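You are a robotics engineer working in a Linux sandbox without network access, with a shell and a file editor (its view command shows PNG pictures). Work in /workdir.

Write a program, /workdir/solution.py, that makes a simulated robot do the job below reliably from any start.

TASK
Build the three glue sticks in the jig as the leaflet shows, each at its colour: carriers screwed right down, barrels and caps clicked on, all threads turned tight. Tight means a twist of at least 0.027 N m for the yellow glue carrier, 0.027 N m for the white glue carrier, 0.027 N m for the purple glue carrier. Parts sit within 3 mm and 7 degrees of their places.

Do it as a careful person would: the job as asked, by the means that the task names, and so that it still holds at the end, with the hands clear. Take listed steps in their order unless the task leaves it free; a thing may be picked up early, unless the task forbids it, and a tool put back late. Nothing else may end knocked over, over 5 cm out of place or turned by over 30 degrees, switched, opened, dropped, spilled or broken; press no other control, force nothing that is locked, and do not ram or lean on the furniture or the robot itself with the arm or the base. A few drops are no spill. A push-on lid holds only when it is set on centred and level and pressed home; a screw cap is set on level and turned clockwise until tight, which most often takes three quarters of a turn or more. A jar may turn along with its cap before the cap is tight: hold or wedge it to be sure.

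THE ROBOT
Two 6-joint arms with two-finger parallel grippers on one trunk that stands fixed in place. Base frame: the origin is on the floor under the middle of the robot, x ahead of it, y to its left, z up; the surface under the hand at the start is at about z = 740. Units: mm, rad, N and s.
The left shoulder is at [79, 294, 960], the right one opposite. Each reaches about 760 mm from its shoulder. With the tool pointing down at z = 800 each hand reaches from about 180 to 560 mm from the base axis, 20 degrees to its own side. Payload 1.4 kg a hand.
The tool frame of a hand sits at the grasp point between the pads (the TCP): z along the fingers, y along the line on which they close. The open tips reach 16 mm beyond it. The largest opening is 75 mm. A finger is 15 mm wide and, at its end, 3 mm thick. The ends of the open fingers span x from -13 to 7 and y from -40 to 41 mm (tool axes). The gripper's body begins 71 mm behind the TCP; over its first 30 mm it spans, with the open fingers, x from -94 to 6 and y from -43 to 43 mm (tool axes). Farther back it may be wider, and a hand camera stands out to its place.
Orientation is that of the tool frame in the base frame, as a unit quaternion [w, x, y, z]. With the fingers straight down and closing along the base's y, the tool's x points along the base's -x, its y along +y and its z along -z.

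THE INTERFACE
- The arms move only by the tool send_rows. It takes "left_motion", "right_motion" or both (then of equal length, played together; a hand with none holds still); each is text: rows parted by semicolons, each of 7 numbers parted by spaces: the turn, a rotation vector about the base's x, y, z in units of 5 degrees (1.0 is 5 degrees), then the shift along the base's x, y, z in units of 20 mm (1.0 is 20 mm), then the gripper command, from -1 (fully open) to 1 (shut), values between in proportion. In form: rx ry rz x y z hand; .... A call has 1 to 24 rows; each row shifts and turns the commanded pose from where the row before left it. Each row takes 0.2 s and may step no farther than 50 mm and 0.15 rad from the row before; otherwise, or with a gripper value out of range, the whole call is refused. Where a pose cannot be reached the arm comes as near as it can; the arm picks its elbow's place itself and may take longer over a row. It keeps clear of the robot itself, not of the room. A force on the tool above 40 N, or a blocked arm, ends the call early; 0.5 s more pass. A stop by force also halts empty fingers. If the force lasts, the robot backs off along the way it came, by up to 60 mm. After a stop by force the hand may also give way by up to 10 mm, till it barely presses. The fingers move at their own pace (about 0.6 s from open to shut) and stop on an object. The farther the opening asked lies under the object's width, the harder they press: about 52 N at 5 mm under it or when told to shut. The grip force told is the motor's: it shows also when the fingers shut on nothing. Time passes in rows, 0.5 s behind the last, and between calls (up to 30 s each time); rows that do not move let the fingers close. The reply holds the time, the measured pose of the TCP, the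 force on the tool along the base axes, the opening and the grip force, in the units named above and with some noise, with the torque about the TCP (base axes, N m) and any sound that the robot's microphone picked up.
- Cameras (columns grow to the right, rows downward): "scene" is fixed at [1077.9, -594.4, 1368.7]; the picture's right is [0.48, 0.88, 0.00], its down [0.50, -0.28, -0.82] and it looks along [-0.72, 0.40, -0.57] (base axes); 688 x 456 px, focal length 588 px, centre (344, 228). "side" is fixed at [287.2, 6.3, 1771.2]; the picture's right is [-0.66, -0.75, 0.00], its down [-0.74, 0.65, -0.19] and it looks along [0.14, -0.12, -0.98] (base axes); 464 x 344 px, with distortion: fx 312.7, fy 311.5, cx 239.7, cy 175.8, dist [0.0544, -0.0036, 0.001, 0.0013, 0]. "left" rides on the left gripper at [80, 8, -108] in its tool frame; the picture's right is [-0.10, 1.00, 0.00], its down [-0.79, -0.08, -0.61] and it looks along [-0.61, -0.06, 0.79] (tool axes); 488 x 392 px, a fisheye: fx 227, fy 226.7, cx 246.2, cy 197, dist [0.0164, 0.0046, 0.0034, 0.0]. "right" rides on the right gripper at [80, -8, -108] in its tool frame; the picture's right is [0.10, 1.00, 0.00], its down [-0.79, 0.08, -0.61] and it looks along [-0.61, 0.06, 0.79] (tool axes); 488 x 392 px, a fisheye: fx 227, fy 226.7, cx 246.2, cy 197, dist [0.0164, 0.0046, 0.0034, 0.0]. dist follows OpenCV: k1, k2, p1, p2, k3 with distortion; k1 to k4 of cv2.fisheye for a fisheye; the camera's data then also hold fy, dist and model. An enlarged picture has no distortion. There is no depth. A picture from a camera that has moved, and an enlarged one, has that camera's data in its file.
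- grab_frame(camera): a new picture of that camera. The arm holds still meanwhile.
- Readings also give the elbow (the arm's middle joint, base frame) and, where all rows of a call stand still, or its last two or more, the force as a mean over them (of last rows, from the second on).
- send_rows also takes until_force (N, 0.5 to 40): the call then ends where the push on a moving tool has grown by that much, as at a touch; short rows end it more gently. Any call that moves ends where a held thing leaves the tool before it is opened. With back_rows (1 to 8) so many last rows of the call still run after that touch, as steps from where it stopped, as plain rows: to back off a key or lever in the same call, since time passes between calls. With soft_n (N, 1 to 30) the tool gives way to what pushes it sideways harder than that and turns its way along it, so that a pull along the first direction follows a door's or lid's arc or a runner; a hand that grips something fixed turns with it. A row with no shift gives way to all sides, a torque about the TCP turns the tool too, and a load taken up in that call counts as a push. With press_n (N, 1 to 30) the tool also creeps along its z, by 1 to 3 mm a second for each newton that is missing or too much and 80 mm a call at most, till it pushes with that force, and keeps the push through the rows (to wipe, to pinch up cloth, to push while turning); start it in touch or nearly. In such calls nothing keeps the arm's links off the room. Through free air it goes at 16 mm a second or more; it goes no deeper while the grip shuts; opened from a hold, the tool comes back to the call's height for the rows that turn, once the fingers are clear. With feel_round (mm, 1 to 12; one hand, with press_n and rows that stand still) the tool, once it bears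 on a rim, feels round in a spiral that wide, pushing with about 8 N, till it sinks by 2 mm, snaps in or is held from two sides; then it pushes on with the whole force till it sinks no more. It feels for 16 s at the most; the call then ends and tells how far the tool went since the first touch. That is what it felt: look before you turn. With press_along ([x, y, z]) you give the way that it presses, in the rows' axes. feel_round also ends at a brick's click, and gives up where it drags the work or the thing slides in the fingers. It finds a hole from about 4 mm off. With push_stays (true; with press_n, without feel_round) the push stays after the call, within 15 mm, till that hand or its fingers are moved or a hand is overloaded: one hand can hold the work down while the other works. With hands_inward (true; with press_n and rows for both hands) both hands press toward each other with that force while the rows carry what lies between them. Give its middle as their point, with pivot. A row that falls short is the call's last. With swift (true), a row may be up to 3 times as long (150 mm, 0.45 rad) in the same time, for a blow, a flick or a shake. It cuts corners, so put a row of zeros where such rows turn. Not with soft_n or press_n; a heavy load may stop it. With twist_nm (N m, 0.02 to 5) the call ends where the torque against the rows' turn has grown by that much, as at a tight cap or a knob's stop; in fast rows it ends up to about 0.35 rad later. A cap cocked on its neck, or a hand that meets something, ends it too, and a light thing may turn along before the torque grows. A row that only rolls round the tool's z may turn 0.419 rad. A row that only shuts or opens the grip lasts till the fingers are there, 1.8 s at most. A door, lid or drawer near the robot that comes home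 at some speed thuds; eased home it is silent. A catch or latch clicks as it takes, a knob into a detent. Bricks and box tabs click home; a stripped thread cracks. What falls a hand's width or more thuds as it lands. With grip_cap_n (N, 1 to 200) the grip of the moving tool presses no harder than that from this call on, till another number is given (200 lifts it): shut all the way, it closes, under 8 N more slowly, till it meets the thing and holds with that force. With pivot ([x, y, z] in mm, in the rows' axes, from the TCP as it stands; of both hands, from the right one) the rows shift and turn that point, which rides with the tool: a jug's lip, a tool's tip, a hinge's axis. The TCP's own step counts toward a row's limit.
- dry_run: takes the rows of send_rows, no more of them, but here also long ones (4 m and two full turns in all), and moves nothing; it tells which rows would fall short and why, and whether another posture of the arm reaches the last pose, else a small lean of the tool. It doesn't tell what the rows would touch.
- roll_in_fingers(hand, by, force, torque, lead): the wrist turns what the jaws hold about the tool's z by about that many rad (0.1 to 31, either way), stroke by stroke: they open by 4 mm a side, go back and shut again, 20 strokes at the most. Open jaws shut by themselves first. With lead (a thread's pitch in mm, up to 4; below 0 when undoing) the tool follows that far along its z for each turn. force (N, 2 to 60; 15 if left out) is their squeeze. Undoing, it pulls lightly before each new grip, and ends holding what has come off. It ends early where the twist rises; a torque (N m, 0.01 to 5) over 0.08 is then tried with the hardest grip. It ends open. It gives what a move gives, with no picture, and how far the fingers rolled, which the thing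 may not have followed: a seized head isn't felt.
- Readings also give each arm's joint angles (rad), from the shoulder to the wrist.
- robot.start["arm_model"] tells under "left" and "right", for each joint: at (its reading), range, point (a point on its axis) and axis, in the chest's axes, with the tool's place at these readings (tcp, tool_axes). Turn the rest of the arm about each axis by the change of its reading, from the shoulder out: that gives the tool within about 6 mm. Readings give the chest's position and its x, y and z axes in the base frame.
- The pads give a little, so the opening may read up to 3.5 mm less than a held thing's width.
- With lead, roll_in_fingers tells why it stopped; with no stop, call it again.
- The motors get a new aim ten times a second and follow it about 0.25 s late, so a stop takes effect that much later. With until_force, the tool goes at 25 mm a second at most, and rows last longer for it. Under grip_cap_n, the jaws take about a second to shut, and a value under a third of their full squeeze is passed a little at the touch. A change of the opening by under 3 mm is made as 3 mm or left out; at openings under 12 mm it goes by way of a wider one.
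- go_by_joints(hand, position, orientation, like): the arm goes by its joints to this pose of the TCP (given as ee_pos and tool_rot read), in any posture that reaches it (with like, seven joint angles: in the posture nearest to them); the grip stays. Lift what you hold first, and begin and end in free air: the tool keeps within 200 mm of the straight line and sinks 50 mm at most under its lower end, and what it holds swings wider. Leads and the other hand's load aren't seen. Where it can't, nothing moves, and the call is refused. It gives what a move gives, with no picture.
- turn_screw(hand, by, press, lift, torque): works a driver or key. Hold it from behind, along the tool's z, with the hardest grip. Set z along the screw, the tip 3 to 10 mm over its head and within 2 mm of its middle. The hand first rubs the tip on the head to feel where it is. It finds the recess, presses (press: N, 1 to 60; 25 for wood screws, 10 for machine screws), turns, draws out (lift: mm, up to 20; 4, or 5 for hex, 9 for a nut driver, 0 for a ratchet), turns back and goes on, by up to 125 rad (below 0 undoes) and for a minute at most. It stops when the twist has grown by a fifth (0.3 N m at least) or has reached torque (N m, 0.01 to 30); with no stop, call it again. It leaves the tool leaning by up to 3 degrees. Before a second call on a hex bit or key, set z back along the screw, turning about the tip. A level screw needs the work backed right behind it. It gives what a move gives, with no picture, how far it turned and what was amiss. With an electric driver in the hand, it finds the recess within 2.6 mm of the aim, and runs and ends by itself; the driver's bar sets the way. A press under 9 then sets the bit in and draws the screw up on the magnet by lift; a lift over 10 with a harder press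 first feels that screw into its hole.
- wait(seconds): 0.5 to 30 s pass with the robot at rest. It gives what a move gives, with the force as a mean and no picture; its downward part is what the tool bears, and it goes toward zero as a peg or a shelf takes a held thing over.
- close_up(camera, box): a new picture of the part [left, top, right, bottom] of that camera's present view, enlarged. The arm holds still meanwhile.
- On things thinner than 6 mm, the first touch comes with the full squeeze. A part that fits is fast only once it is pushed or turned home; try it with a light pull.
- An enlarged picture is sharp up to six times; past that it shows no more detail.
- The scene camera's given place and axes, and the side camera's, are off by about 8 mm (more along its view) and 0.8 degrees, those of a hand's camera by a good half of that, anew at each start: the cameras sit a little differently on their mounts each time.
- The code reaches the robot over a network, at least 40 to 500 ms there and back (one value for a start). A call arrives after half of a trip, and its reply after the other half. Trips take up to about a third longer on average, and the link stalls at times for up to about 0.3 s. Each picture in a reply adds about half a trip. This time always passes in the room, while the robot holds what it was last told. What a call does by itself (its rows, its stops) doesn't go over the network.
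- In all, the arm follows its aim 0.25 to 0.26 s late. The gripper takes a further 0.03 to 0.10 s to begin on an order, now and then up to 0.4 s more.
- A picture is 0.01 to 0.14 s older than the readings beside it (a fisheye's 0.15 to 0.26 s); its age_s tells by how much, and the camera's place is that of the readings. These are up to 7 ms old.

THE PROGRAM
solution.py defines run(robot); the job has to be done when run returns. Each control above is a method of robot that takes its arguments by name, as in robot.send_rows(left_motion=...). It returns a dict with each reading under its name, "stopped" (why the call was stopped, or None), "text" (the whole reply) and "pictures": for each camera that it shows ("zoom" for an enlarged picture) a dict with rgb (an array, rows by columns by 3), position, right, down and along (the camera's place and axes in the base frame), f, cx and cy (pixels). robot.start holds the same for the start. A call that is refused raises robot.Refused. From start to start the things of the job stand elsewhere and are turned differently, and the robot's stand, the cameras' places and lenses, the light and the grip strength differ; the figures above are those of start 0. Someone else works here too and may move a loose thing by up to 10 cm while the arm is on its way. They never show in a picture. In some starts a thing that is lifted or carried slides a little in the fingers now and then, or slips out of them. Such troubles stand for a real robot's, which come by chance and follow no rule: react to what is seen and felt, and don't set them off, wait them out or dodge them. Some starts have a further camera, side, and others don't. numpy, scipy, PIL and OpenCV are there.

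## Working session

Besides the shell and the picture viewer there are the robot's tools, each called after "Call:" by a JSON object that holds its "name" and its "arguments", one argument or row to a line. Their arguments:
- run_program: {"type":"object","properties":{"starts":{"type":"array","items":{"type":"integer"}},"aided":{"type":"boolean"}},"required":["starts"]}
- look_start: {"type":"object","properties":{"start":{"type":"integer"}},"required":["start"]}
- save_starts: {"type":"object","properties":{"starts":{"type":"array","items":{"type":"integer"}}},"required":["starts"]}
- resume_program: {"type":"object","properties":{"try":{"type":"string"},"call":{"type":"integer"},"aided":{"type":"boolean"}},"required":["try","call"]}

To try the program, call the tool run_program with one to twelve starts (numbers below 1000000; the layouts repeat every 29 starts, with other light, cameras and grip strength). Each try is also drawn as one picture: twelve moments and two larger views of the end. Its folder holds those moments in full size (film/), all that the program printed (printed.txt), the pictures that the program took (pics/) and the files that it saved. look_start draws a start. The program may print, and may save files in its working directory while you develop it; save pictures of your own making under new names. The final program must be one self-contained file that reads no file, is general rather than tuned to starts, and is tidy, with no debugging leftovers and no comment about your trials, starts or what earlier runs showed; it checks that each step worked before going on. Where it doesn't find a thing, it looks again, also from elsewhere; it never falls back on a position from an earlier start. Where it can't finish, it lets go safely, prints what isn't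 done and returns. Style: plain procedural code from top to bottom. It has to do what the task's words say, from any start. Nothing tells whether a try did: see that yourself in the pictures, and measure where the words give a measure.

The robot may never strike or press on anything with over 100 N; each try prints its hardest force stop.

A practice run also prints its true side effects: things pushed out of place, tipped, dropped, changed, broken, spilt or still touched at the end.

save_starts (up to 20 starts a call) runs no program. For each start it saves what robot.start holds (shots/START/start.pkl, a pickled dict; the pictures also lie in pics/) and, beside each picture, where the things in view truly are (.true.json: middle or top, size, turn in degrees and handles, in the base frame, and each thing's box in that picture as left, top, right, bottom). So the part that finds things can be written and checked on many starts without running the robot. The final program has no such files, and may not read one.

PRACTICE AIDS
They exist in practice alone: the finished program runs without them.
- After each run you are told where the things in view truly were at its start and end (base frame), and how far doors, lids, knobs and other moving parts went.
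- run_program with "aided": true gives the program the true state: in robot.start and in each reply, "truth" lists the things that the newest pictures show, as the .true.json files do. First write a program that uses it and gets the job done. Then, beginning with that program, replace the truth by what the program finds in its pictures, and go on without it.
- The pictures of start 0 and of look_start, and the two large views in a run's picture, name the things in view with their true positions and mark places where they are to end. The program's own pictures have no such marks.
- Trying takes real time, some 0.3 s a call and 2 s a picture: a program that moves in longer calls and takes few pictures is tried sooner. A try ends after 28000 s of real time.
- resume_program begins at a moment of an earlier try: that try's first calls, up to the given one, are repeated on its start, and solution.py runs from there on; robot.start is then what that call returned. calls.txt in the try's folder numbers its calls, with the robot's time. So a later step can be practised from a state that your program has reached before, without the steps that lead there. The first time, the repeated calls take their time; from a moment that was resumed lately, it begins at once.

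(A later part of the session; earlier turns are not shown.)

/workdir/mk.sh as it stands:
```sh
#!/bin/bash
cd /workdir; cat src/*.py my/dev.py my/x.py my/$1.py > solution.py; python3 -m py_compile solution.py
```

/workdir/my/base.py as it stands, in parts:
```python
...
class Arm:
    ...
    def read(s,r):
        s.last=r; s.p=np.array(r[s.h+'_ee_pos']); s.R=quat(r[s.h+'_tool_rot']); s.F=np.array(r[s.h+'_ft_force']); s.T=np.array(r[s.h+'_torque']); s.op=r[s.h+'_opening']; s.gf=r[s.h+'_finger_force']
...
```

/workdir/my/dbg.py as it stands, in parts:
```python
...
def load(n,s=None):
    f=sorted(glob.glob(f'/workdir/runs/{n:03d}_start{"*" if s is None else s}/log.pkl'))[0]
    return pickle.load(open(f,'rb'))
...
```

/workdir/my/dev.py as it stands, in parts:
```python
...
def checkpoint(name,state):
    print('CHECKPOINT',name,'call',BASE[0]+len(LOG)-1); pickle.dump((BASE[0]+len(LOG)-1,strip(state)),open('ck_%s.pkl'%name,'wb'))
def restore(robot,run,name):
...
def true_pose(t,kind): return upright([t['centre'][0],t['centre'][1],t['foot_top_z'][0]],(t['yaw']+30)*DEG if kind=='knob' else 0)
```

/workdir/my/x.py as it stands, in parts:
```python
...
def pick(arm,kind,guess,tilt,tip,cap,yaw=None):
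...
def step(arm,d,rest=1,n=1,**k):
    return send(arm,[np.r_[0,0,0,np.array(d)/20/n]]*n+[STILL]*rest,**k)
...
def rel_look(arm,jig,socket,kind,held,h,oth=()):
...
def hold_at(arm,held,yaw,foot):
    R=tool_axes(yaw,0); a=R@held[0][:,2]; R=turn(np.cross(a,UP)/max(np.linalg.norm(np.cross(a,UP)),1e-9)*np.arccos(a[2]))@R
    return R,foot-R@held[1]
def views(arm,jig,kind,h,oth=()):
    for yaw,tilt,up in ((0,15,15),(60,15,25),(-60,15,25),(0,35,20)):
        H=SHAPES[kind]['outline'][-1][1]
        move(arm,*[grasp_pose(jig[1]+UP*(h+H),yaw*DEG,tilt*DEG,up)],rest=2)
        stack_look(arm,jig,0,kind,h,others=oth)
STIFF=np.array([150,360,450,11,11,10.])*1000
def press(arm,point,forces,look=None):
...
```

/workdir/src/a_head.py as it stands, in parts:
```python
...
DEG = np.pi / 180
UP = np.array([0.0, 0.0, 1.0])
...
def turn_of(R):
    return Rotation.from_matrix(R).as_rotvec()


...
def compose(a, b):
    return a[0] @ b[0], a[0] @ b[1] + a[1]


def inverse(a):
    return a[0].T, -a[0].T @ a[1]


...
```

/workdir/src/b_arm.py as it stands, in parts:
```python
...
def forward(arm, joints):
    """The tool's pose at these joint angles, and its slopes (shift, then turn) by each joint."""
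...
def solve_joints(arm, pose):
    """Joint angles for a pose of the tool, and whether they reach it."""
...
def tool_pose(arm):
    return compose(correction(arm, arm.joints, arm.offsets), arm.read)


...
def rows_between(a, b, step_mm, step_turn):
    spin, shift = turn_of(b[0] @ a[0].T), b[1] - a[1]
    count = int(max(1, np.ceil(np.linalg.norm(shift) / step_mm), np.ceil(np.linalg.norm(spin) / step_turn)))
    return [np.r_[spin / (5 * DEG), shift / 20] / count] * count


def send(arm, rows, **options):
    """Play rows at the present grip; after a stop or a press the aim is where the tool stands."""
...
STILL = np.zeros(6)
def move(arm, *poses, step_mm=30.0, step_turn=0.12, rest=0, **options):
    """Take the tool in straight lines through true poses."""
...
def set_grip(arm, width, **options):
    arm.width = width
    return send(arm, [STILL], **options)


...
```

```bash
cd /workdir && cat my/dev.py my/x.py my/vn.py my/tile.py my/lay.py my/dbg.py; ls my
```

```text
import pickle, time, traceback
LOG=[]
np.set_printoptions(precision=2,suppress=True,linewidth=200)
def extra(r): return ' | '.join(l for l in r['text'].split('\n') if not l.startswith(('left_','right_','time_s','chest','right joints','left joints')))
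class Rec:
    def __init__(s,robot): s.r=robot; s.start=robot.start; s.Refused=robot.Refused; s.say=False; s.last=robot.start; LOG.append(('start',{},robot.start))
    def __getattr__(s,n):
        def f(**k):
            r=getattr(s.r,n)(**k); LOG.append((n,k,r)); s.last=r
            if 'time_s' in r:
                h=k.get('hand') or ('left' if 'left_motion' in k else 'right')
                if s.say or r['stopped'] or extra(r):
                    print('  [%d %.0fs]'%(len(LOG)-1,r['time_s']),n,h[0],{a:b for a,b in k.items() if 'motion' not in a},r[h+'_ee_pos'],'F',r[h+'_ft_force'],'T',r[h+'_torque'],'op',r[h+'_opening'],r[h+'_finger_force'],r['stopped'] or '',extra(r)[:400])
            return r
        return f
NOTES=[]
def truth(r): return {t['name']:t for t in r.get('truth',[])}
NAMES={'knob':'twist knob','carrier':'glue carrier','core':'glue core','barrel':'stick barrel','cap':'sample cap'}
def run(robot):
    import sys
    sys.stdout=open('out.txt','w',buffering=1)
    robot=Rec(robot)
    try: body(robot)
    except Exception: traceback.print_exc(file=__import__('sys').stdout)
    finally:
        pickle.dump(LOG,open('log.pkl','wb')); pickle.dump(NOTES,open('notes.pkl','wb'))
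def strip(o):
    if isinstance(o,dict): return {k:strip(v) for k,v in o.items() if k not in('tones','edges','fingers','robot')}
    if isinstance(o,SimpleNamespace): return SimpleNamespace(**strip(vars(o)))
    if isinstance(o,(list,tuple)): return type(o)(strip(v) for v in o)
    return o
def note(*a): NOTES.append(strip(a))
BASE=[0]
def checkpoint(name,state):
    print('CHECKPOINT',name,'call',BASE[0]+len(LOG)-1); pickle.dump((BASE[0]+len(LOG)-1,strip(state)),open('ck_%s.pkl'%name,'wb'))
def restore(robot,run,name):
    BASE[0],state=pickle.load(open('/workdir/runs/%s/ck_%s.pkl'%(run,name),'rb'))
    def fix(o):
        if isinstance(o,SimpleNamespace):
            if hasattr(o,'side'): o.robot=robot
            for v in vars(o).values(): fix(v)
        elif isinstance(o,dict): [fix(v) for v in o.values()]
        elif isinstance(o,(list,tuple)): [fix(v) for v in o]
    fix(state); return state
def show(p): return '%s rot %s'%(p[1],np.degrees(turn_of(p[0])))
def true_pose(t,kind): return upright([t['centre'][0],t['centre'][1],t['foot_top_z'][0]],(t['yaw']+30)*DEG if kind=='knob' else 0)
def gauge(arm, kind, guess, across=8.0, free_turn=0.01, others=(), deep=None, pic=None):
    height = SHAPES[kind]["outline"][-1][1]
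    if pic is None: pic = close_picture(arm, guess[1] + guess[0][:, 2] * height / 2, max(height / 2, 16) + across + 6)
    pose, match = locate(pic, lambda at: visible_edges(pic, kind, at, others), [guess], across, across if deep is None else deep, free_turn)
    note('gauge',kind,pic,pose,match)
    return pose, match, pic
def grasp_pose(foot, yaw, tilt, tip):
    R = tool_axes(yaw, tilt)
    return R, foot + UP * (tip + 4 * np.cos(tilt) + 5.3 * np.sin(tilt)) - 12 * R[:, 2]
def pick(arm,kind,guess,tilt,tip,cap,yaw=None):
    part=guess
    y=heading(arm,part[1]) if yaw is None else yaw
    if kind=='knob': y+=wrap(yaw_of(part[0])-y,60*DEG)
    g=grasp_pose(part[1],y,tilt,tip); top=max(SHAPES[kind]['outline'][-1][1]-tip,20)
    arm.width=55
    here=tool_pose(arm)
    move(arm,(g[0],np.r_[g[1][:2],max(here[1][2],g[1][2]+top+30)]),shifted(g,UP*(top+10)),rest=2)
    for h in (10,0):
        part,m,_=gauge(arm,kind,part,9 if h else 3,[0.004,0.004,0.1 if kind=='knob' else 1e-4]); print('see',kind,show(part),m)
        if kind=='knob': y+=wrap(yaw_of(part[0])-y,60*DEG)
        g=grasp_pose(part[1],y,tilt,tip)
        move(arm,shifted(g,UP*h),rest=2,step_mm=12)
    set_grip(arm,0,grip_cap_n=cap); send(arm,[STILL]*2)
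    held=compose(inverse(tool_pose(arm)),part)
    move(arm,shifted(g,UP*90),rest=2,step_mm=15)
    part,m,pic=gauge(arm,kind,compose(tool_pose(arm),held),3,0.1); held=compose(inverse(pic['tool']),part); print('lifted',show(part),m,'held',held[1],arm.opening,arm.squeeze)
    return held,y
def step(arm,d,rest=1,n=1,**k):
    return send(arm,[np.r_[0,0,0,np.array(d)/20/n]]*n+[STILL]*rest,**k)
def stack_look(arm,jig,socket,kind,h,across=4,others=()):
    H=SHAPES[kind]['outline'][-1][1]
    base=compose(jig,upright([0,socket,0]))
    pic=close_picture(arm,base[1]+UP*((h+H)/2-8),(h+H)/2+24)
    guess=shifted(base,UP*h)
    oth=[('knob',base),(kind,guess)]+[(k,shifted(base,UP*z)) for k,z in others]
    j2,m2=locate(pic,lambda at:visible_edges(pic,'jig',at,oth),[jig],6,6,0.005)
    base=compose(j2,upright([0,socket,0]))
    c,m=locate(pic,lambda at:visible_edges(pic,kind,at),[shifted(base,UP*(h+d)) for d in (-across,0,across)],3,0.1,0.02)
    c2,m3=fit(pic,lambda at:visible_edges(pic,kind,at),(base[0],base[1]+UP*(c[1][2]-base[1][2])),[0.02,0.02,10],[0.002,0.002,1e-4])
    note('stack',kind,pic,c,m)
    print('   LOOK',kind,'rel',c[1]-base[1],np.degrees(turn_of(c[0]))[:2],'on axis %.2f'%(c2[1][2]-base[1][2]),'m %.2f %.2f %.2f'%(m2,m,m3),'base',base[1],'tool',compose(inverse(pic['tool']),c2)[1])
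    return base,c2[1][2]-base[1][2],pic
def rel_look(arm,jig,socket,kind,held,h,oth=()):
    H=SHAPES[kind]['outline'][-1][1]
    base=compose(jig,upright([0,socket,0]))
    pic=close_picture(arm,base[1]+UP*((h+H)/2-8),(h+H)/2+20)
    c,m,_=gauge(arm,kind,compose(pic['tool'],held),3,0.1,pic=pic)
    others=[('knob',base),(kind,c)]+[(k,shifted(base,UP*z)) for k,z in oth]
    j2,m2=locate(pic,lambda at:visible_edges(pic,'jig',at,others),[jig],6,6,0.005)
    base=compose(j2,upright([0,socket,0])); held=compose(inverse(pic['tool']),c)
    print('   REL',kind,c[1]-base[1],'lean',np.degrees(c[0][:2,2]),'m %.2f %.2f'%(m,m2),'base',base[1],'held',held[1])
    return base,c,held
def hold_at(arm,held,yaw,foot):
    R=tool_axes(yaw,0); a=R@held[0][:,2]; R=turn(np.cross(a,UP)/max(np.linalg.norm(np.cross(a,UP)),1e-9)*np.arccos(a[2]))@R
    return R,foot-R@held[1]
def views(arm,jig,kind,h,oth=()):
    for yaw,tilt,up in ((0,15,15),(60,15,25),(-60,15,25),(0,35,20)):
        H=SHAPES[kind]['outline'][-1][1]
        move(arm,*[grasp_pose(jig[1]+UP*(h+H),yaw*DEG,tilt*DEG,up)],rest=2)
        stack_look(arm,jig,0,kind,h,others=oth)
STIFF=np.array([150,360,450,11,11,10.])*1000
def press(arm,point,forces,look=None):
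    anchor=arm.read; start=tool_pose(arm); lever=point-start[1]
    for f in forces:
        here=(anchor[0],np.r_[anchor[1][:2],arm.read[1][2]])
        q=solve_joints(arm,here)[0]; P,J=forward(arm,q)
        F=np.array([0,0,-f]); tau=J.T@np.r_[F,np.cross(lever,F)]
        goal=compose(compose(forward(arm,q+tau/STIFF)[0],inverse(P)),here)
        r=send(arm,rows_between(arm.aim,goal,4,0.03)+[STILL]*2)
        print('   f',f,'moved',arm.read[1]-anchor[1],np.degrees(turn_of(arm.read[0]@anchor[0].T)),'aim',goal[1]-anchor[1],np.degrees(turn_of(goal[0]@anchor[0].T)))
        if look: look()
        if 'click' in r['text'] or r['stopped']: break
    here=(anchor[0],np.r_[anchor[1][:2],arm.read[1][2]+2])
    send(arm,rows_between(arm.aim,here,4,0.03)+[STILL]*2)
from dbg import *
import os
run=sys.argv[1]; d=sorted(glob.glob(f'/workdir/runs/{int(run):03d}_*'))[0] if run.isdigit() else '/workdir/runs/'+run
N=pickle.load(open(d+'/notes.pkl','rb'))
sel=[int(a) for a in sys.argv[2].split(',')] if len(sys.argv)>2 else range(len(N))[-6:]
ims=[];names=[]
for i in sel:
    n=N[i]; pic=n[2]
    im=pic['rgb'].copy() if n[3] is None or os.environ.get('RAW') else draw(pic,visible_edges(pic,n[1],n[3]),n[3])
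    ims.append(flip(im)); names.append('%d %s %s %.2f'%(i,n[0],n[1],n[4]))
tile(ims,names=names); print(len(N))
import sys,numpy as np,cv2
from PIL import Image
def tile(ims,out='/workdir/my/a.png',cols=3,names=None):
    H=max(i.shape[0] for i in ims); W=max(i.shape[1] for i in ims)
    L=[]
    for k,i in enumerate(ims):
        c=np.zeros((H,W,3),np.uint8); c[:i.shape[0],:i.shape[1]]=i[...,:3] if i.ndim==3 else i[...,None]
        if names: cv2.putText(c,str(names[k]),(4,16),0,0.5,(255,60,60),1)
        L.append(c)
    while len(L)%cols: L.append(np.zeros_like(L[0]))
    Image.fromarray(np.vstack([np.hstack(L[i:i+cols]) for i in range(0,len(L),cols)])).save(out)
if __name__=='__main__':
    fs=sys.argv[2:]
    tile([np.array(Image.open(f).convert('RGB')) for f in fs],cols=int(sys.argv[1]),names=[f.split('/')[-1] for f in fs])
import json,glob,numpy as np
def things(s):
    T={}
    for f in glob.glob(f'/workdir/shots/{s}/**/*.true.json',recursive=True):
        j=json.load(open(f)); j=j if isinstance(j,list) else j.get('things',j)
        for t in j: T[t['name']]=t
    return T
if __name__=='__main__':
    T=things(0)
    for k,t in T.items(): print(k,{a:b for a,b in t.items() if a not in('name','box')}) if 'white' in k or not any(c in k for c in('yellow','purple')) else 0
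import sys,pickle,glob,time
sys.path.insert(0,'/workdir/my')
from tile import tile
import numpy as np, cv2
np.set_printoptions(precision=2,suppress=True,linewidth=200)
def src(*names):
    fs=sorted(glob.glob('/workdir/src/*.py')); return ''.join(open(f).read() for f in fs if not names or f.split('/')[-1][0] in names)
def load(n,s=None):
    f=sorted(glob.glob(f'/workdir/runs/{n:03d}_start{"*" if s is None else s}/log.pkl'))[0]
    return pickle.load(open(f,'rb'))
def pics(L,kind='zoom'):
    out=[]; last=None
    for i,(n,k,r) in enumerate(L):
        if 'left_ee_pos' in r: last=r
        for c,p in r.get('pictures',{}).items():
            if kind is None or c==kind: out.append(dict(p,i=i,cam=k.get('camera',c),last=last,truth=r.get('truth')))
    return out
exec(src())
def draw(pic,edges,pose,im=None,col=(255,0,0)):
    im=pic['rgb'].copy() if im is None else im
    if len(edges)==0: return im
    uv,n=image_edges(pic,edges,pose)
    for u in uv: cv2.circle(im,(int(np.clip(u[0]-0.5,-999,999)*16),int(np.clip(u[1]-0.5,-999,999)*16)),14,col,-1,cv2.LINE_AA,4)
    return im
def flip(im): return np.ascontiguousarray(im[::-1,::-1])
a.png
b.png
base.py
cal2.py
cam.py
dbg.py
dev.py
e1.py
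e10.py
e11.py
e12.py
e13.py
e14.py
e15.py
e2.py
e3.py
e4.py
e5.py
e6.py
e7.py
e8.py
e9.py
f1.py
f2.py
f3.py
f4.py
f5.py
f6.py
fing.pkl
fit0.py
jigcal.py
k1.py
kcal.py
kin.py
lay.py
lay2.py
logs.py
shapecal.py
shapefit.py
shapes.pkl
sheet.py
sheet_scene_0.png
sheet_scene_12.png
sheet_scene_24.png
t1.py
tile.py
vn.py
x.py
```

```bash
cd /workdir && cat my/e14.py my/e15.py my/shapefit.py; ls runs; python3 my/lay.py; cat runs/022*/out.txt | tail -40
```

```text
def body(robot):
    arm,jig,T=restore(robot,'018_start3','core_on')
    P=jig[1]+[0,-80,0]
    g=grasp_pose(P,0,20*DEG,2)
    move(arm,shifted(g,UP*130),shifted(g,UP*30)); set_grip(arm,0,grip_cap_n=200)
    move(arm,shifted(g,-UP*2),rest=2,step_mm=8)
    q0=arm.joints.copy(); P0=arm.read; F0=forward(arm,q0)[0]
    def go(dq):
        goal=compose(compose(forward(arm,q0+np.array(dq)*DEG)[0],inverse(F0)),P0)
        r=send(arm,rows_between(arm.aim,goal,4,0.03)+[STILL]*3)
        J=forward(arm,arm.joints)[1]; tau=-J.T@np.r_[arm.force,np.array(r['right_torque'])*1000]/1000
        print(np.array(dq,float),'moved',np.degrees(arm.joints-q0),'tau',tau,'F',arm.force,'d',arm.read[1]-P0[1],r['stopped'] or '')
    for a in (0.5,1,1.5,2): go([0,a,a/2,0,0,0])
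    for a in (2,4,6,8,4,0,-2,-4,-6,-8,-4,0): go([0,2,1,a,0,0])
    for a in (2,3,1,0,-1,1): go([0,2,a,0,0,0])
    for a in (2,4,6,0,-3,-6,0): go([0,2,1,0,a,0])
    for a in (1,2,0,-1,-2,0): go([a,2,1,0,0,0])
    go([0,0,0,0,0,0])
def body(robot):
    arm,jig,T=restore(robot,'018_start3','core_on')
    robot.say=True
    held,y=pick(arm,'barrel',true_pose(T['white stick barrel'],'barrel'),30*DEG,14,200)
    oth=[('carrier',20),('core',32)]
    here=compose(tool_pose(arm),held)[1]
    move(arm,hold_at(arm,held,0,np.r_[here[:2]-[30,0],875]),hold_at(arm,held,0,jig[1]+UP*120),hold_at(arm,held,0,jig[1]+UP*106),rest=2)
    base,c,held=rel_look(arm,jig,0,'barrel',held,106,oth)
    step(arm,base[1]+UP*104-c[1],rest=2)
    base,c,held=rel_look(arm,jig,0,'barrel',held,104,oth)
    step(arm,[0,0,-80],n=12,rest=2)
    base,c,held=rel_look(arm,jig,0,'barrel',held,24,oth)
    step(arm,[0,0,-4],n=2,rest=2)
    base,c,held=rel_look(arm,jig,0,'barrel',held,20,oth)
    checkpoint('barrel_touch',(arm,jig,T,held))
    def look():
        nonlocal held
        b,c,held=rel_look(arm,jig,0,'barrel',held,18,oth)
    press(arm,c[1],range(4,50,4),look); look()
    set_grip(arm,55); step(arm,[0,0,90],n=4)
    views(arm,jig,'barrel',13.5,oth)
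    checkpoint('barrel_on',(arm,jig,T))
from dbg import *
import dbg
PAR={'knob':(np.array([13.5,14.01,13.01,19.01,11.51,21.01,2.51,57.02,1.21,61.]),[0],lambda g:dict(outline=[(g[2],g[1]),(g[2],g[3]),(g[4],g[5]),(g[6],g[5]),(g[6],g[7]),(g[8],g[9])],rims=[(g[4],g[5]),(g[8],g[9])],hexagon=(g[0],g[1]))),
'carrier':(np.array([12.4,12.01,4.01]),[1],lambda g:dict(outline=[(g[0],0),(g[0],g[1])],rims=[(g[0],0),(g[0],g[1]),(g[2],g[1])])),
'core':(np.array([12.01,66.01,10.01,68.]),[3],lambda g:dict(outline=[(g[0],0),(g[0],g[1]),(g[2],g[3])],rims=[(g[0],0),(g[0],g[1]),(g[2],g[3])])),
'barrel':(np.array([15.5,70.01,14.3,84,13.1]),[3],lambda g:dict(outline=[(g[0],0),(g[0],g[1]),(g[2],g[1]),(g[2],g[3])],rims=[(g[0],0),(g[0],g[1]),(g[2],g[3]),(g[4],g[3])])),
'cap':(np.array([16.5,28.01,15.5,29.]),[0],lambda g:dict(outline=[(g[0],0),(g[0],g[1]),(g[2],g[3])],rims=[(g[0],0),(g[0],g[1]),(g[2],g[3])]))}
def shapefit(kind,obs,g,fixed,make):
    for rep in range(6):
        SHAPES[kind]=make(g); H=np.zeros((len(g),)*2); b=np.zeros(len(g)); qs=[]
        for k,(p,pose) in enumerate(obs):
            pose,q=fit(p,lambda s:visible_edges(p,kind,s),pose,reaches=(6,4,3,3)); obs[k]=(p,pose); qs.append(q)
            if q<0.55: continue
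            R,t=pose; eye=R.T@(p['position']-t); E=part_edges(kind,eye)
            uv,n=image_edges(p,E,pose); ok=~hidden(E[:,:3]@R.T+t,p['position'],kind,pose)&in_view(p,uv)
            off,w=nearest_edges(p,uv[ok],n[ok],6 if rep<3 else 3); w=w/(1+(off/(3 if rep<3 else 1))**2)**2
            f=lambda E,R,t:((project(p,E[ok,:3]@R.T+t)-uv[ok])*n[ok]).sum(1)
            Jp=np.array([f(E,R,t+1e-3*e)/1e-3 for e in np.eye(3)]+[f(E,turn(1e-5*e)@R,t)/1e-5 for e in np.eye(3)]).T
            Jg=[]
            for e in np.eye(len(g)):
                SHAPES[kind]=make(g+1e-5*e); Jg.append(f(part_edges(kind,eye),R,t)/1e-5)
            SHAPES[kind]=make(g); Jg=np.array(Jg).T
            A=Jp.T@(w[:,None]*Jp)+1e-3*np.eye(6); Jr=Jg-Jp@np.linalg.solve(A,Jp.T@(w[:,None]*Jg))
            H+=Jr.T@(w[:,None]*Jr); b+=Jr.T@(w*off)
        pr=np.full(len(g),1.); pr[fixed]=1e9
        g=g+np.linalg.solve(H+np.diag(pr),b)
    SHAPES[kind]=make(g)
    print(kind,g,np.array(qs))
    for p,pose in obs: print('   ',pose[1],np.degrees(np.cross(UP,pose[0][:,2])))
    return g
if __name__=='__main__':
    O=pickle.load(open('shapes.pkl','rb'))
    for k,(p,pose) in enumerate(O['knob']):
        O['knob'][k]=(p,locate(p,lambda s:visible_edges(p,'knob',s),[(pose[0]@turn(UP*(30+a)*DEG),pose[1]) for a in(-5,0,5)],4,8,0.1)[0])
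    for kind in O: shapefit(kind,O[kind],*PAR[kind])
    tile([flip(draw(p,visible_edges(p,'knob',pose),pose)) for p,pose in O['knob'][2:6]],cols=4)
002_start1
004_start1
005_start28
006_start0
007_start0
008_start25
009_start2
009_start25
009_start6
009_start8
010_start2
010_start25
010_start8
011_start3
012_start3
013_start3
014_start3
015_start3
016_start3
017_start3
018_start3
019_start3
020_start3
021_start3
022_start3
white twist knob {'centre': [449.0, 8.0, 774.0], 'size': [27.0, 31.0, 61.0], 'yaw': -111.0, 'tilt': 0, 'foot_top_z': [744.0, 805.0]}
white glue core {'centre': [578.0, 118.0, 778.0], 'size': [24.0, 24.0, 68.0], 'yaw': -111.0, 'tilt': 0, 'foot_top_z': [744.0, 812.0]}
white glue carrier {'centre': [401.0, 107.0, 750.0], 'size': [25.0, 25.0, 12.0], 'yaw': -111.0, 'tilt': 0, 'foot_top_z': [744.0, 756.0]}
white stick barrel {'centre': [516.0, -479.0, 786.0], 'size': [31.0, 31.0, 84.0], 'yaw': -103.0, 'tilt': 0, 'foot_top_z': [744.0, 828.0]}
white sample cap {'centre': [404.0, -453.0, 758.0], 'size': [33.0, 33.0, 29.0], 'yaw': -103.0, 'tilt': 0, 'foot_top_z': [744.0, 773.0]}
kitting tray {'centre': [476.0, 78.0, 745.0], 'size': [260.0, 250.0, 11.0], 'yaw': -111.0, 'tilt': 0, 'foot_top_z': [740.0, 751.0]}
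  [16 331s] send_rows r {} [516.8, -302.0, 805.0] F [-1.2, 0.3, 1.4] T [0.01, 0.05, 0.01] op 29.7 57.1  
   REL barrel [-0.59  0.04 21.73] lean [-0.48  0.15] m 0.73 0.94 base [ 512.73 -303.3   752.68] held [10.63 -0.15 26.  ]
CHECKPOINT barrel_touch call 239
  [18 333s] send_rows r {} [515.3, -300.7, 804.3] F [-0.7, 0.3, 1.6] T [0.03, -0.11, 0.02] op 29.7 56.9  
   f 4 moved [-1.32  1.3  -0.89] [0.07 0.22 0.24] aim [-9.51 -0.   -5.72] [-0.    2.37 -0.03]
   REL barrel [-1.81  0.02 20.99] lean [-0.11  0.16] m 0.78 0.93 base [ 512.36 -302.13  752.25] held [10.69 -0.16 25.97]
  [20 335s] send_rows r {} [514.7, -301.4, 802.4] F [-1.8, 0.1, 6.2] T [-0.02, -0.05, -0.02] op 29.7 56.7  
   f 8 moved [-1.92  0.6  -2.79] [0.08 0.91 0.13] aim [-19.18  -0.01 -12.2 ] [-0.01  4.73 -0.05]
   REL barrel [-1.71 -0.01 20.23] lean [0.43 0.12] m 0.76 0.92 base [ 511.46 -302.89  751.46] held [10.73 -0.16 25.97]
  [22 337s] send_rows r {} [513.2, -301.1, 800.0] F [0.7, 0.1, 11.4] T [-0.03, 0.01, -0.03] op 29.7 56.7  
   f 12 moved [-3.42  0.9  -5.19] [0.08 0.8  0.13] aim [-29.    -0.01 -18.69] [-0.01  7.1  -0.08]
   REL barrel [-1.75 -0.07 19.18] lean [0.4  0.16] m 0.79 0.93 base [ 509.83 -302.15  750.13] held [10.84 -0.22 25.88]
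  [24 340s] send_rows r {} [512.0, -301.4, 798.1] F [1.4, -0.5, 14.8] T [0.0, -0.06, 0.0] op 29.7 57.0  
   f 16 moved [-4.62  0.6  -7.09] [0.06 1.63 0.12] aim [-38.97  -0.01 -25.59] [-0.02  9.46 -0.1 ]
   REL barrel [-1.66  0.07 18.32] lean [ 1.13 -0.01] m 0.72 0.91 base [ 508.38 -302.93  749.16] held [10.84 -0.09 25.92]
  [26 342s] send_rows r {} [510.6, -301.4, 796.2] F [-0.3, 0.2, 19.1] T [0.0, -0.13, -0.01] op 29.7 56.9  
   f 20 moved [-6.02  0.6  -8.99] [0.17 1.64 0.16] aim [-49.05  -0.01 -31.5 ] [-0.02 11.82 -0.13]
   REL barrel [-1.47  0.   17.87] lean [1.13 0.01] m 0.75 0.94 base [ 506.34 -302.89  747.49] held [10.75 -0.16 25.96]
  [28 344s] send_rows r {} [508.9, -301.8, 791.9] F [0.4, 0.7, 19.9] T [-0.08, -0.41, -0.07] op 29.7 57.3  heard: snap
   f 24 moved [ -7.72   0.2  -13.29] [0.18 2.36 0.04] aim [-59.24  -0.01 -37.28] [-0.03 14.18 -0.15]
   REL barrel [-8.81  0.06 15.21] lean [ 1.92 -0.05] m 0.78 0.45 base [ 511.57 -303.25  746.  ] held [10.83 -0.15 25.89]
  [30 346s] send_rows r {} [506.3, -300.1, 787.5] F [4.1, -0.8, 23.7] T [0.1, -0.12, 0.02] op 29.7 56.6  
   f 28 moved [-10.32   1.9  -17.69] [0.18 2.36 0.04] aim [-69.59  -0.01 -44.72] [-0.04 16.54 -0.17]
   REL barrel [-15.23   0.89   2.7 ] lean [ 1.95 -0.01] m 0.81 0.14 base [ 515.48 -302.54  754.04] held [10.79 -0.17 25.87]
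  [32 348s] send_rows r {} [515.8, -301.1, 795.6] F [-6.7, -0.5, 18.8] T [-0.01, 0.25, 0.02] op 29.7 57.0 stopped in row 6 (right hand): the force on the tool passed its limit at 41 N (the readings are from after the stop); the commanded pose is now the measured one stops so far: 1, the hardest at 41 N | stopped in row 6 (right hand): the force on the tool passed its limit at 41 N (the readings are from after the stop); the commanded pose is now the measured one
   f 32 moved [-0.82  0.9  -9.59] [0.23 0.44 0.05] aim [-80.04  -0.   -51.97] [-0.05 18.89 -0.19]
   REL barrel [-0.74 -0.12 15.04] lean [-0.06  0.08] m 0.74 0.95 base [ 511.43 -302.08  750.08] held [10.85 -0.22 25.8 ]
  [34 350s] send_rows r {} [515.6, -300.6, 796.5] F [-3.9, -1.1, 13.9] T [0.0, 0.24, 0.06] op 29.7 57.2  stops so far: 1, the hardest at 41 N
   REL barrel [-0.86 -0.08 15.08] lean [-0.4   0.13] m 0.77 0.96 base [ 511.78 -301.84  750.59] held [10.92 -0.19 25.81]
  [36 351s] send_rows r {} [506.9, -301.1, 787.7] F [-1.7, 0.4, 1.0] T [0.06, -0.03, -0.02] op 54.7 0.1  stops so far: 1, the hardest at 41 N
  [37 352s] send_rows r {} [505.3, -299.4, 875.5] F [-1.1, -0.5, -1.9] T [-0.01, 0.01, 0.01] op 54.7 0.1  stops so far: 1, the hardest at 41 N
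  [38 354s] send_rows r {} [508.7, -300.9, 872.7] F [-3.3, 0.1, -0.6] T [-0.05, -0.04, -0.01] op 54.7 0.1  stops so far: 1, the hardest at 41 N
   LOOK barrel rel [ 1.37  0.03 14.92] [-0.16 -0.91] on axis 14.88 m 0.98 0.79 0.77 base [ 513.28 -302.74  752.61] tool [ 10.09  -0.89 104.98]
  [40 357s] send_rows r {} [512.7, -303.1, 880.6] F [-3.1, -1.1, -0.3] T [0.0, 0.0, 0.0] op 54.7 0.1  stops so far: 1, the hardest at 41 N
   LOOK barrel rel [ 0.5   0.89 15.58] [ 0.83 -0.43] on axis 15.26 m 0.99 0.74 0.71 base [ 512.63 -301.26  753.03] tool [ 15.12  -6.56 111.47]
  [42 362s] send_rows r {} [508.5, -297.8, 880.5] F [2.9, 0.3, 0.3] T [-0.01, -0.02, 0.04] op 54.7 0.3  stops so far: 1, the hardest at 41 N
   LOOK barrel rel [ 0.68 -0.7  15.58] [-1.  -0.6] on axis 14.71 m 0.99 0.76 0.77 base [ 513.09 -304.45  752.96] tool [ 15.16   7.44 111.43]
  [44 366s] send_rows r {} [504.1, -301.9, 877.0] F [-4.2, 0.3, -0.2] T [0.01, 0.06, -0.08] op 54.7 0.0  stops so far: 1, the hardest at 41 N
   LOOK barrel rel [-0.04  0.06 14.07] [-0.09  0.26] on axis 14.20 m 0.94 0.85 0.85 base [ 514.18 -304.28  752.79] tool [41.41 -1.14 99.89]
CHECKPOINT barrel_on call 267
```

View /workdir/start0/pics/000_scene.png

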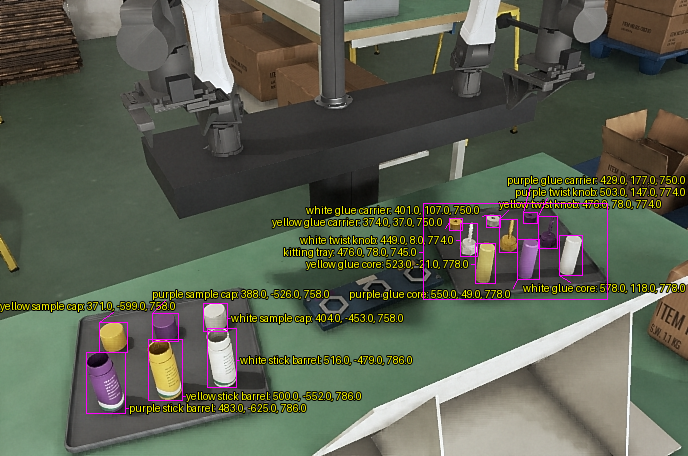

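```bash
cd /workdir && python3 - <<'E'
s=open('my/x.py').read()
s=s[:s.index('def press(')]+'''def press(arm,point,forces,look=None):
    anchor=arm.read; start=tool_pose(arm); lever=point-start[1]
    def go(f):
        here=(anchor[0],np.r_[anchor[1][:2],arm.read[1][2]])
        q=solve_joints(arm,here)[0]; P,J=forward(arm,q)
        F=np.array([0,0,-f]); tau=J.T@np.r_[F,np.cross(lever,F)]
        goal=compose(compose(forward(arm,q+tau/STIFF)[0],inverse(P)),here)
        r=send(arm,rows_between(arm.aim,goal,4,0.03)+[STILL]*2)
        print('   f',f,'moved',arm.read[1]-anchor[1],np.degrees(turn_of(arm.read[0]@anchor[0].T)),'aim',goal[1]-anchor[1],np.degrees(turn_of(goal[0]@anchor[0].T)))
        if look: look()
        return r
    for f in forces:
        r=go(f)
        if 'snap' in r['text'] or r['stopped']: break
    for k in (0.5,0.1,0,0): go(f*k)
'''
open('my/x.py','w').write(s)
E
cat > my/e16.py <<'E'
def body(robot):
    arm,jig,T=restore(robot,'022_start3','barrel_on')
    robot.say=True
    step(arm,[0,0,50],n=2)
    held,y=pick(arm,'cap',true_pose(T['white sample cap'],'cap'),20*DEG,10,30)
    oth=[('barrel',14)]
    here=compose(tool_pose(arm),held)[1]
    move(arm,hold_at(arm,held,0,np.r_[here[:2],875]),hold_at(arm,held,0,jig[1]+UP*120),hold_at(arm,held,0,jig[1]+UP*106),rest=2)
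    base,c,held=rel_look(arm,jig,0,'cap',held,106,oth)
    step(arm,base[1]+UP*104-c[1],rest=2)
    base,c,held=rel_look(arm,jig,0,'cap',held,104,oth)
    checkpoint('cap_over',(arm,jig,T,held))
    for k in range(5):
        step(arm,[0,0,-4],n=1,rest=2)
        base,c,held=rel_look(arm,jig,0,'cap',held,100-4*k,oth)
        if arm.force[2]>4: break
    checkpoint('cap_touch',(arm,jig,T,held))
    def look():
        nonlocal held
        b,c,held=rel_look(arm,jig,0,'cap',held,88,oth)
    press(arm,c[1],range(6,40,3),look)
    set_grip(arm,55); step(arm,[0,0,30],n=2)
    views(arm,jig,'cap',83,oth)
    checkpoint('cap_on',(arm,jig,T))
E
./mk.sh e16
```

```text
(no output)
```

Call:
{"name": "resume_program", "arguments": {
  "try": "022_start3",
  "call": 267,
  "aided": true
}}

```text
start 3: the program ran to its end; ended at 417 s after 42 calls; force stops 1, the hardest at 41 N; side effects: none; picture: runs/023_start3/film.png
truly, at the start (base frame, mm): yellow twist knob middle [465.0, 26.0, 774.0], turned -74.0 degrees; yellow glue core middle [562.0, -24.0, 778.0], turned -74.0 degrees; white twist knob middle [485.0, -46.0, 774.0], turned -74.0 degrees; white glue core middle [521.0, 121.0, 778.0], turned -74.0 degrees; purple twist knob middle [444.0, 98.0, 774.0], turned -74.0 degrees; purple glue core middle [541.0, 49.0, 778.0], turned -74.0 degrees; yellow glue carrier middle [409.0, -68.0, 750.0], turned -74.0 degrees; yellow stick barrel middle [521.0, -604.0, 786.0], turned -107.0 degrees; yellow sample cap middle [389.0, -643.0, 758.0], turned -107.0 degrees; white glue carrier middle [388.0, 4.0, 750.0], turned -74.0 degrees; white stick barrel middle [542.0, -533.0, 786.0], turned -107.0 degrees; white sample cap middle [432.0,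 -499.0, 758.0], turned -107.0 degrees; purple glue carrier middle [367.0, 76.0, 750.0], turned -74.0 degrees; purple stick barrel middle [499.0, -676.0, 786.0], turned -107.0 degrees; purple sample cap middle [411.0, -571.0, 758.0], turned -107.0 degrees; kitting tray middle [465.0, 26.0, 745.0], turned -74.0 degrees
truly, at the end (base frame, mm): yellow twist knob middle [466.0, 26.0, 774.0], turned -73.0 degrees; yellow glue core middle [564.0, -24.0, 778.0], turned -73.0 degrees; white twist knob middle [520.0, -300.0, 782.0], turned -90.0 degrees; white glue core middle [520.0, -301.0, 818.0], turned -123.0 degrees; purple twist knob middle [445.0, 97.0, 774.0], turned -73.0 degrees; purple glue core middle [543.0, 48.0, 778.0], turned -73.0 degrees; yellow glue carrier middle [411.0, -69.0, 750.0], turned -73.0 degrees; yellow stick barrel middle [522.0, -602.0, 786.0], turned -107.0 degrees; yellow sample cap middle [390.0, -640.0, 758.0], turned -107.0 degrees; white stick barrel middle [520.0, -300.0, 808.0], turned -81.0 degrees; white sample cap middle [520.0, -300.0, 850.0], turned -78.0 degrees; purple glue carrier middle [368.0, 75.0, 750.0], turned -73.0 degrees; purple stick barrel middle [500.0, -674.0, 786.0], turned -107.0 degrees; purple sample cap middle [412.0, -568.0, 758.0], turned -107.0 degrees; leaflet middle [802.0, -369.0, 873.0], turned -103.0 degrees; kitting tray middle [465.0, -584.0, 745.0], turned -107.0 degrees
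```

```bash
cd /workdir && cat runs/023*/out.txt | cut -c1-220; cd my; python3 vn.py 23 2,3,6,10,-3,-1
```

```text
  [1 367s] send_rows r {} [505.7, -301.9, 927.4] F [-0.8, -0.4, -1.4] T [-0.02, -0.02, -0.01] op 54.7 0.0  stops so far: 1, the hardest at 41 N
  [2 371s] send_rows r {} [427.9, -499.3, 792.3] F [-2.1, 0.1, 1.7] T [0.03, 0.02, 0.04] op 54.7 0.1  stops so far: 1, the hardest at 41 N
see cap [ 422.88 -502.27  745.25] rot [-0.53  0.16  0.  ] 0.88
  [4 372s] send_rows r {} [417.4, -503.3, 773.5] F [0.5, -0.3, 1.1] T [0.01, 0.05, -0.04] op 54.7 0.0  stops so far: 1, the hardest at 41 N
see cap [ 422.22 -503.75  745.56] rot [-0.65  0.16 -0.  ] 0.9166666666666666
  [6 374s] send_rows r {} [416.2, -505.1, 763.9] F [-1.9, 2.1, 3.8] T [-0.1, 0.05, -0.05] op 54.5 0.1  stops so far: 1, the hardest at 41 N
  [7 376s] send_rows r {'grip_cap_n': 30} [416.7, -505.9, 763.9] F [-2.9, 1.6, 4.3] T [-0.04, -0.03, 0.0] op 31.9 27.2  stops so far: 1, the hardest at 41 N
  [8 376s] send_rows r {} [416.7, -506.0, 763.9] F [-2.2, 0.3, 3.8] T [-0.05, 0.04, 0.01] op 31.9 27.7  stops so far: 1, the hardest at 41 N
  [9 379s] send_rows r {} [415.1, -505.8, 850.1] F [0.1, 0.6, -0.3] T [-0.03, 0.03, -0.01] op 31.9 27.5  stops so far: 1, the hardest at 41 N
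lifted [ 419.1  -506.99  831.73] rot [-1.55 -0.17 -0.23] 0.20754716981132076 held [-7.15  1.74 19.99] 31.9 27.5
  [11 383s] send_rows r {} [504.6, -305.7, 870.8] F [0.6, 1.0, 6.5] T [0.04, -0.1, 0.01] op 31.9 27.3  stops so far: 1, the hardest at 41 N
   REL cap [ -3.62  -2.99 100.  ] lean [ 2.02 -0.71] m 0.86 0.97 base [ 512.58 -303.57  751.78] held [-7.77 -0.01 20.85]
  [13 384s] send_rows r {} [504.0, -302.0, 872.0] F [-3.3, -1.1, 0.0] T [0.02, -0.05, 0.03] op 31.9 27.2  stops so far: 1, the hardest at 41 N
   REL cap [ -4.91  -1.48 100.44] lean [ 2.79 -0.76] m 0.89 0.98 base [ 513.08 -301.25  752.41] held [-7.82  0.04 20.95]
CHECKPOINT cap_over call 281
  [15 386s] send_rows r {} [508.4, -301.6, 870.6] F [2.8, -0.4, 5.1] T [0.01, -0.09, -0.03] op 31.9 28.0  stops so far: 1, the hardest at 41 N
   REL cap [ 0.49 -1.05 99.51] lean [ 1.56 -0.65] m 0.86 0.99 base [ 512.48 -301.51  751.97] held [-7.86  0.   20.92]
CHECKPOINT cap_touch call 283
  [17 389s] send_rows r {} [507.9, -301.8, 865.9] F [1.4, -0.7, 14.4] T [-0.04, -0.3, -0.01] op 31.9 27.8  stops so far: 1, the hardest at 41 N
   f 6 moved [-0.4  -0.08 -4.75] [-0.07  0.28  0.07] aim [-7.54 -0.27 -4.77] [-0.1   1.98 -0.02]
   REL cap [ 2.85 -0.31 96.93] lean [ 0.57 -0.27] m 0.84 0.99 base [ 509.92 -302.43  749.98] held [-8.14 -0.13 20.79]
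  [19 390s] send_rows r {} [508.4, -301.2, 862.9] F [-0.6, 0.0, 21.4] T [0.03, -0.32, -0.02] op 31.9 28.0  stops so far: 1, the hardest at 41 N
   f 9 moved [ 0.1   0.52 -7.75] [ 0.29 -0.41  0.12] aim [-11.4   -0.41 -11.75] [-0.15  2.98 -0.03]
   REL cap [ 5.89  1.59 96.43] lean [-0.74 -0.94] m 0.87 0.98 base [ 507.74 -303.63  747.97] held [-8.29 -0.02 20.72]
  [21 392s] send_rows r {} [510.3, -297.6, 860.9] F [-0.1, 0.1, 23.8] T [0.08, -0.31, 0.01] op 31.9 28.0  stops so far: 1, the hardest at 41 N
   f 12 moved [ 2.    4.12 -9.75] [ 0.82 -0.84  0.54] aim [-15.28  -0.54 -16.63] [-0.19  3.97 -0.04]
   REL cap [ 2.89  4.87 96.21] lean [-1.99 -1.64] m 0.91 0.54 base [ 512.88 -303.32  746.13] held [-8.51 -0.01 20.58]
  [23 394s] send_rows r {} [501.3, -301.7, 849.9] F [-1.9, 0.6, 14.5] T [-0.01, -0.22, 0.0] op 31.9 27.5  heard: snap | stops so far: 1, the hardest at 41 N
   f 15 moved [ -7.     0.02 -20.75] [-0.22  1.9  -0.05] aim [-19.2   -0.68 -21.03] [-0.24  4.96 -0.05]
   REL cap [-1.94 -0.65 83.42] lean [-1.35 -0.49] m 0.86 0.92 base [ 508.54 -302.13  749.5 ] held [-9.55 -0.   19.  ]
  [25 396s] send_rows r {} [503.2, -301.4, 848.2] F [-1.2, 0.0, 23.4] T [-0.06, 0.0, 0.02] op 31.9 27.6  stops so far: 1, the hardest at 41 N
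   f 7.5 moved [ -5.1    0.32 -22.45] [-0.19  1.22 -0.05] aim [ -9.68  -0.34 -26.55] [-0.12  2.48 -0.03]
   REL cap [-1.83 -0.56 83.06] lean [-1.35 -0.39] m 0.86 0.96 base [ 510.15 -302.11  748.12] held [-9.46  0.01 18.85]
  [27 398s] send_rows r {} [505.2, -301.6, 848.5] F [-2.2, 0.2, 20.9] T [-0.09, 0.02, -0.03] op 31.9 28.1  stops so far: 1, the hardest at 41 N
   f 1.5 moved [ -3.1    0.12 -22.15] [-0.17  0.52 -0.06] aim [ -1.93  -0.07 -23.81] [-0.02  0.5  -0.01]
   REL cap [-0.88 -0.64 83.03] lean [-1.03 -0.33] m 0.88 0.96 base [ 511.37 -302.16  748.78] held [-9.35 -0.04 18.7 ]
  [29 400s] send_rows r {} [505.8, -301.9, 849.2] F [-1.2, 0.2, 17.7] T [-0.06, 0.0, 0.0] op 31.9 27.4  stops so far: 1, the hardest at 41 N
   f 0 moved [ -2.5   -0.18 -21.45] [-0.19  0.39  0.05] aim [  0.    -0.   -22.16] [-0.  0. -0.]
   REL cap [-0.41 -0.6  83.07] lean [-1.09 -0.45] m 0.79 0.97 base [ 511.54 -302.58  749.41] held [-9.32 -0.01 18.63]
  [31 401s] send_rows r {} [505.6, -302.1, 849.4] F [-1.4, -0.7, 17.0] T [-0.07, 0.0, -0.02] op 31.9 27.2  stops so far: 1, the hardest at 41 N
   f 0 moved [ -2.7   -0.38 -21.25] [-0.18  0.28  0.05] aim [  0.    -0.   -21.57] [-0.  0. -0.]
   REL cap [-0.56 -0.6  83.08] lean [-1.18 -0.41] m 0.79 0.95 base [ 511.58 -302.71  749.62] held [-9.32 -0.02 18.63]
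  [33 403s] send_rows r {} [499.3, -302.1, 840.7] F [-0.7, -0.7, 2.1] T [-0.01, -0.05, 0.0] op 54.7 0.0  stops so far: 1, the hardest at 41 N
  [34 404s] send_rows r {} [498.1, -301.8, 867.1] F [-0.9, -0.4, -0.1] T [0.0, -0.01, 0.01] op 54.7 0.0  stops so far: 1, the hardest at 41 N
  [35 405s] send_rows r {} [507.1, -301.6, 886.2] F [-3.7, 0.8, -0.3] T [-0.01, 0.02, 0.0] op 54.7 0.1  stops so far: 1, the hardest at 41 N
   LOOK cap rel [-0.4   0.04 84.07] [-0.03 -0.28] on axis 83.69 m 0.98 0.79 0.80 base [ 513.46 -301.77  752.49] tool [-3.77  1.12 51.3 ]
  [37 408s] send_rows r {} [512.6, -302.6, 897.0] F [0.5, 0.4, -0.3] T [-0.02, 0.0, 0.01] op 54.7 0.0  stops so far: 1, the hardest at 41 N
   LOOK cap rel [-0.09 -0.69 83.98] [ 0.03 -0.22] on axis 83.30 m 0.95 0.80 0.80 base [ 512.92 -300.66  753.1 ] tool [ 3.5  -6.76 61.07]
  [39 413s] send_rows r {} [508.8, -296.9, 896.8] F [0.7, -0.4, 1.2] T [-0.01, 0.02, 0.0] op 54.7 0.0  stops so far: 1, the hardest at 41 N
   LOOK cap rel [-0.03  0.67 83.87] [-0.05 -0.17] on axis 83.30 m 0.99 0.75 0.71 base [ 512.86 -304.97  753.01] tool [ 2.74  6.31 61.05]
  [41 417s] send_rows r {} [504.3, -300.3, 892.5] F [3.1, 0.9, 0.7] T [-0.02, 0.05, 0.0] op 54.7 0.0  stops so far: 1, the hardest at 41 N
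   LOOK cap rel [-0.79 -0.05 84.08] [ 0.04 -0.45] on axis 83.49 m 0.95 0.66 0.68 base [ 513.98 -303.22  752.96] tool [12.67 -1.21 53.82]
CHECKPOINT cap_on call 309
18
```

View /workdir/my/a.png

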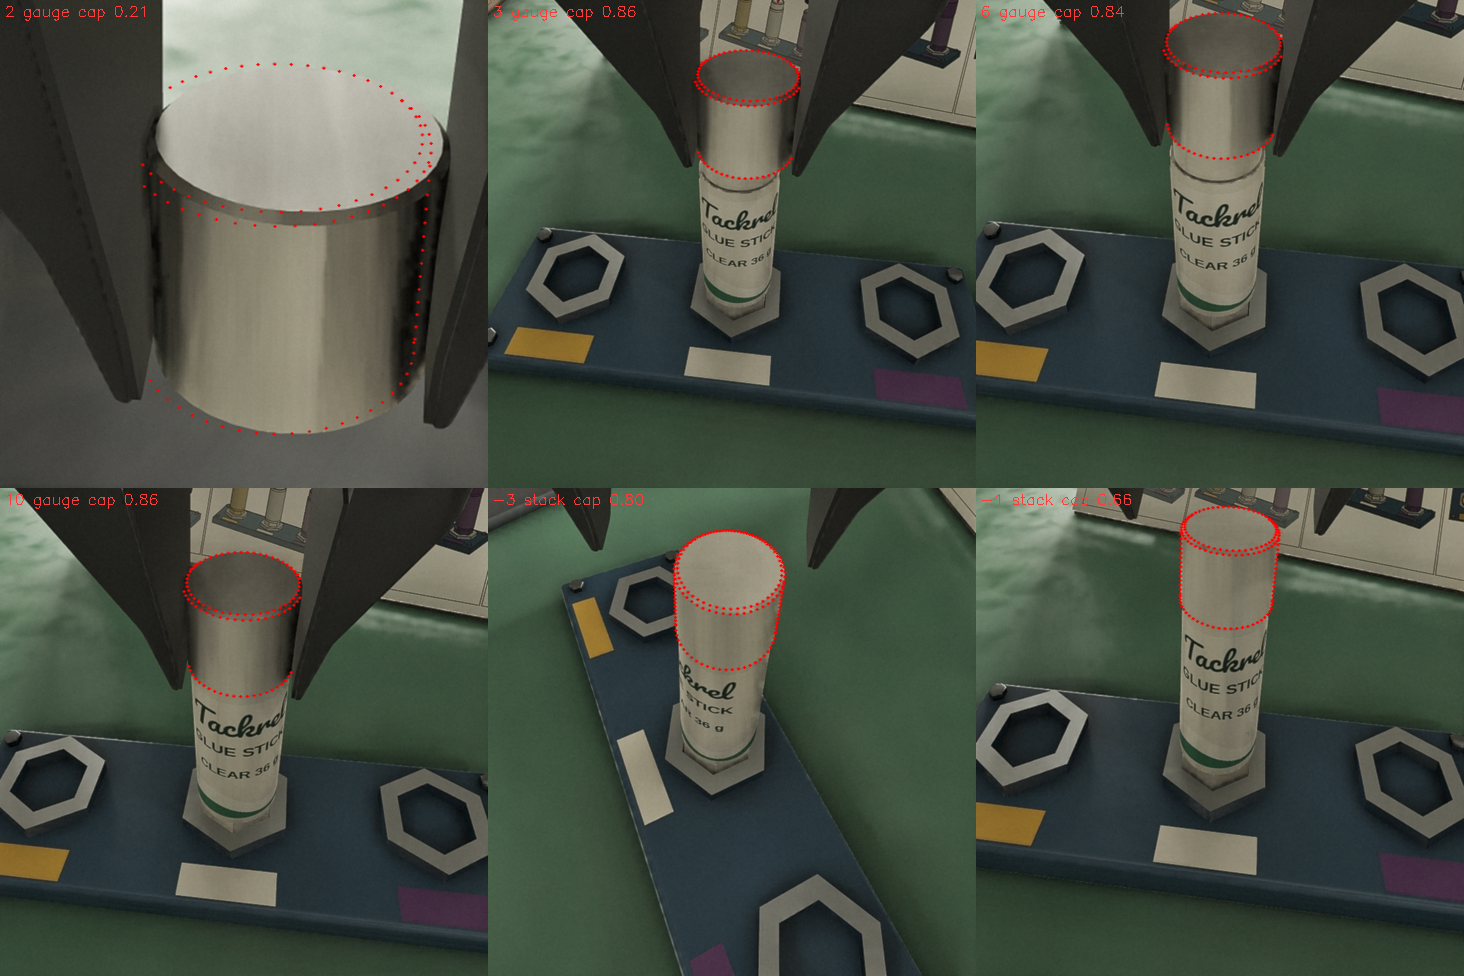

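```bash
cd /workdir/my && python3 - <<'E'
from dbg import *
N=pickle.load(open('/workdir/runs/023_start3/notes.pkl','rb'))
for n in N[:5]:
    pic,pose=n[2],n[3]
    h=compose(inverse(pic['tool']),pose)
    print(n[0],n[4],'tool',pic['tool'][1],'tilt',np.degrees(np.arccos(-pic['tool'][0][2,2])),'held',h[1],'axis',h[0][:,2])
E
python3 vn.py 23 0,1,2
```

```text
gauge 0.88 tool [ 419.69 -496.29  791.18] tilt 17.272430469581998 held [ 8.26 -3.82 45.52] axis [-0.3   0.01 -0.96]
gauge 0.9166666666666666 tool [ 409.53 -499.92  772.51] tilt 17.219193421336094 held [-4.43  2.69 29.59] axis [-0.29  0.01 -0.96]
gauge 0.20754716981132076 tool [ 407.09 -502.33  848.69] tilt 17.32159977808835 held [-7.15  1.74 19.99] axis [-0.28  0.02 -0.96]
gauge 0.86 tool [ 496.03 -306.83  869.89] tilt 15.136007406879607 held [-7.77 -0.01 20.85] axis [-0.29  0.   -0.96]
gauge 0.89 tool [ 495.39 -303.06  871.21] tilt 14.385910204941958 held [-7.82  0.04 20.95] axis [-0.29 -0.   -0.96]
18
```

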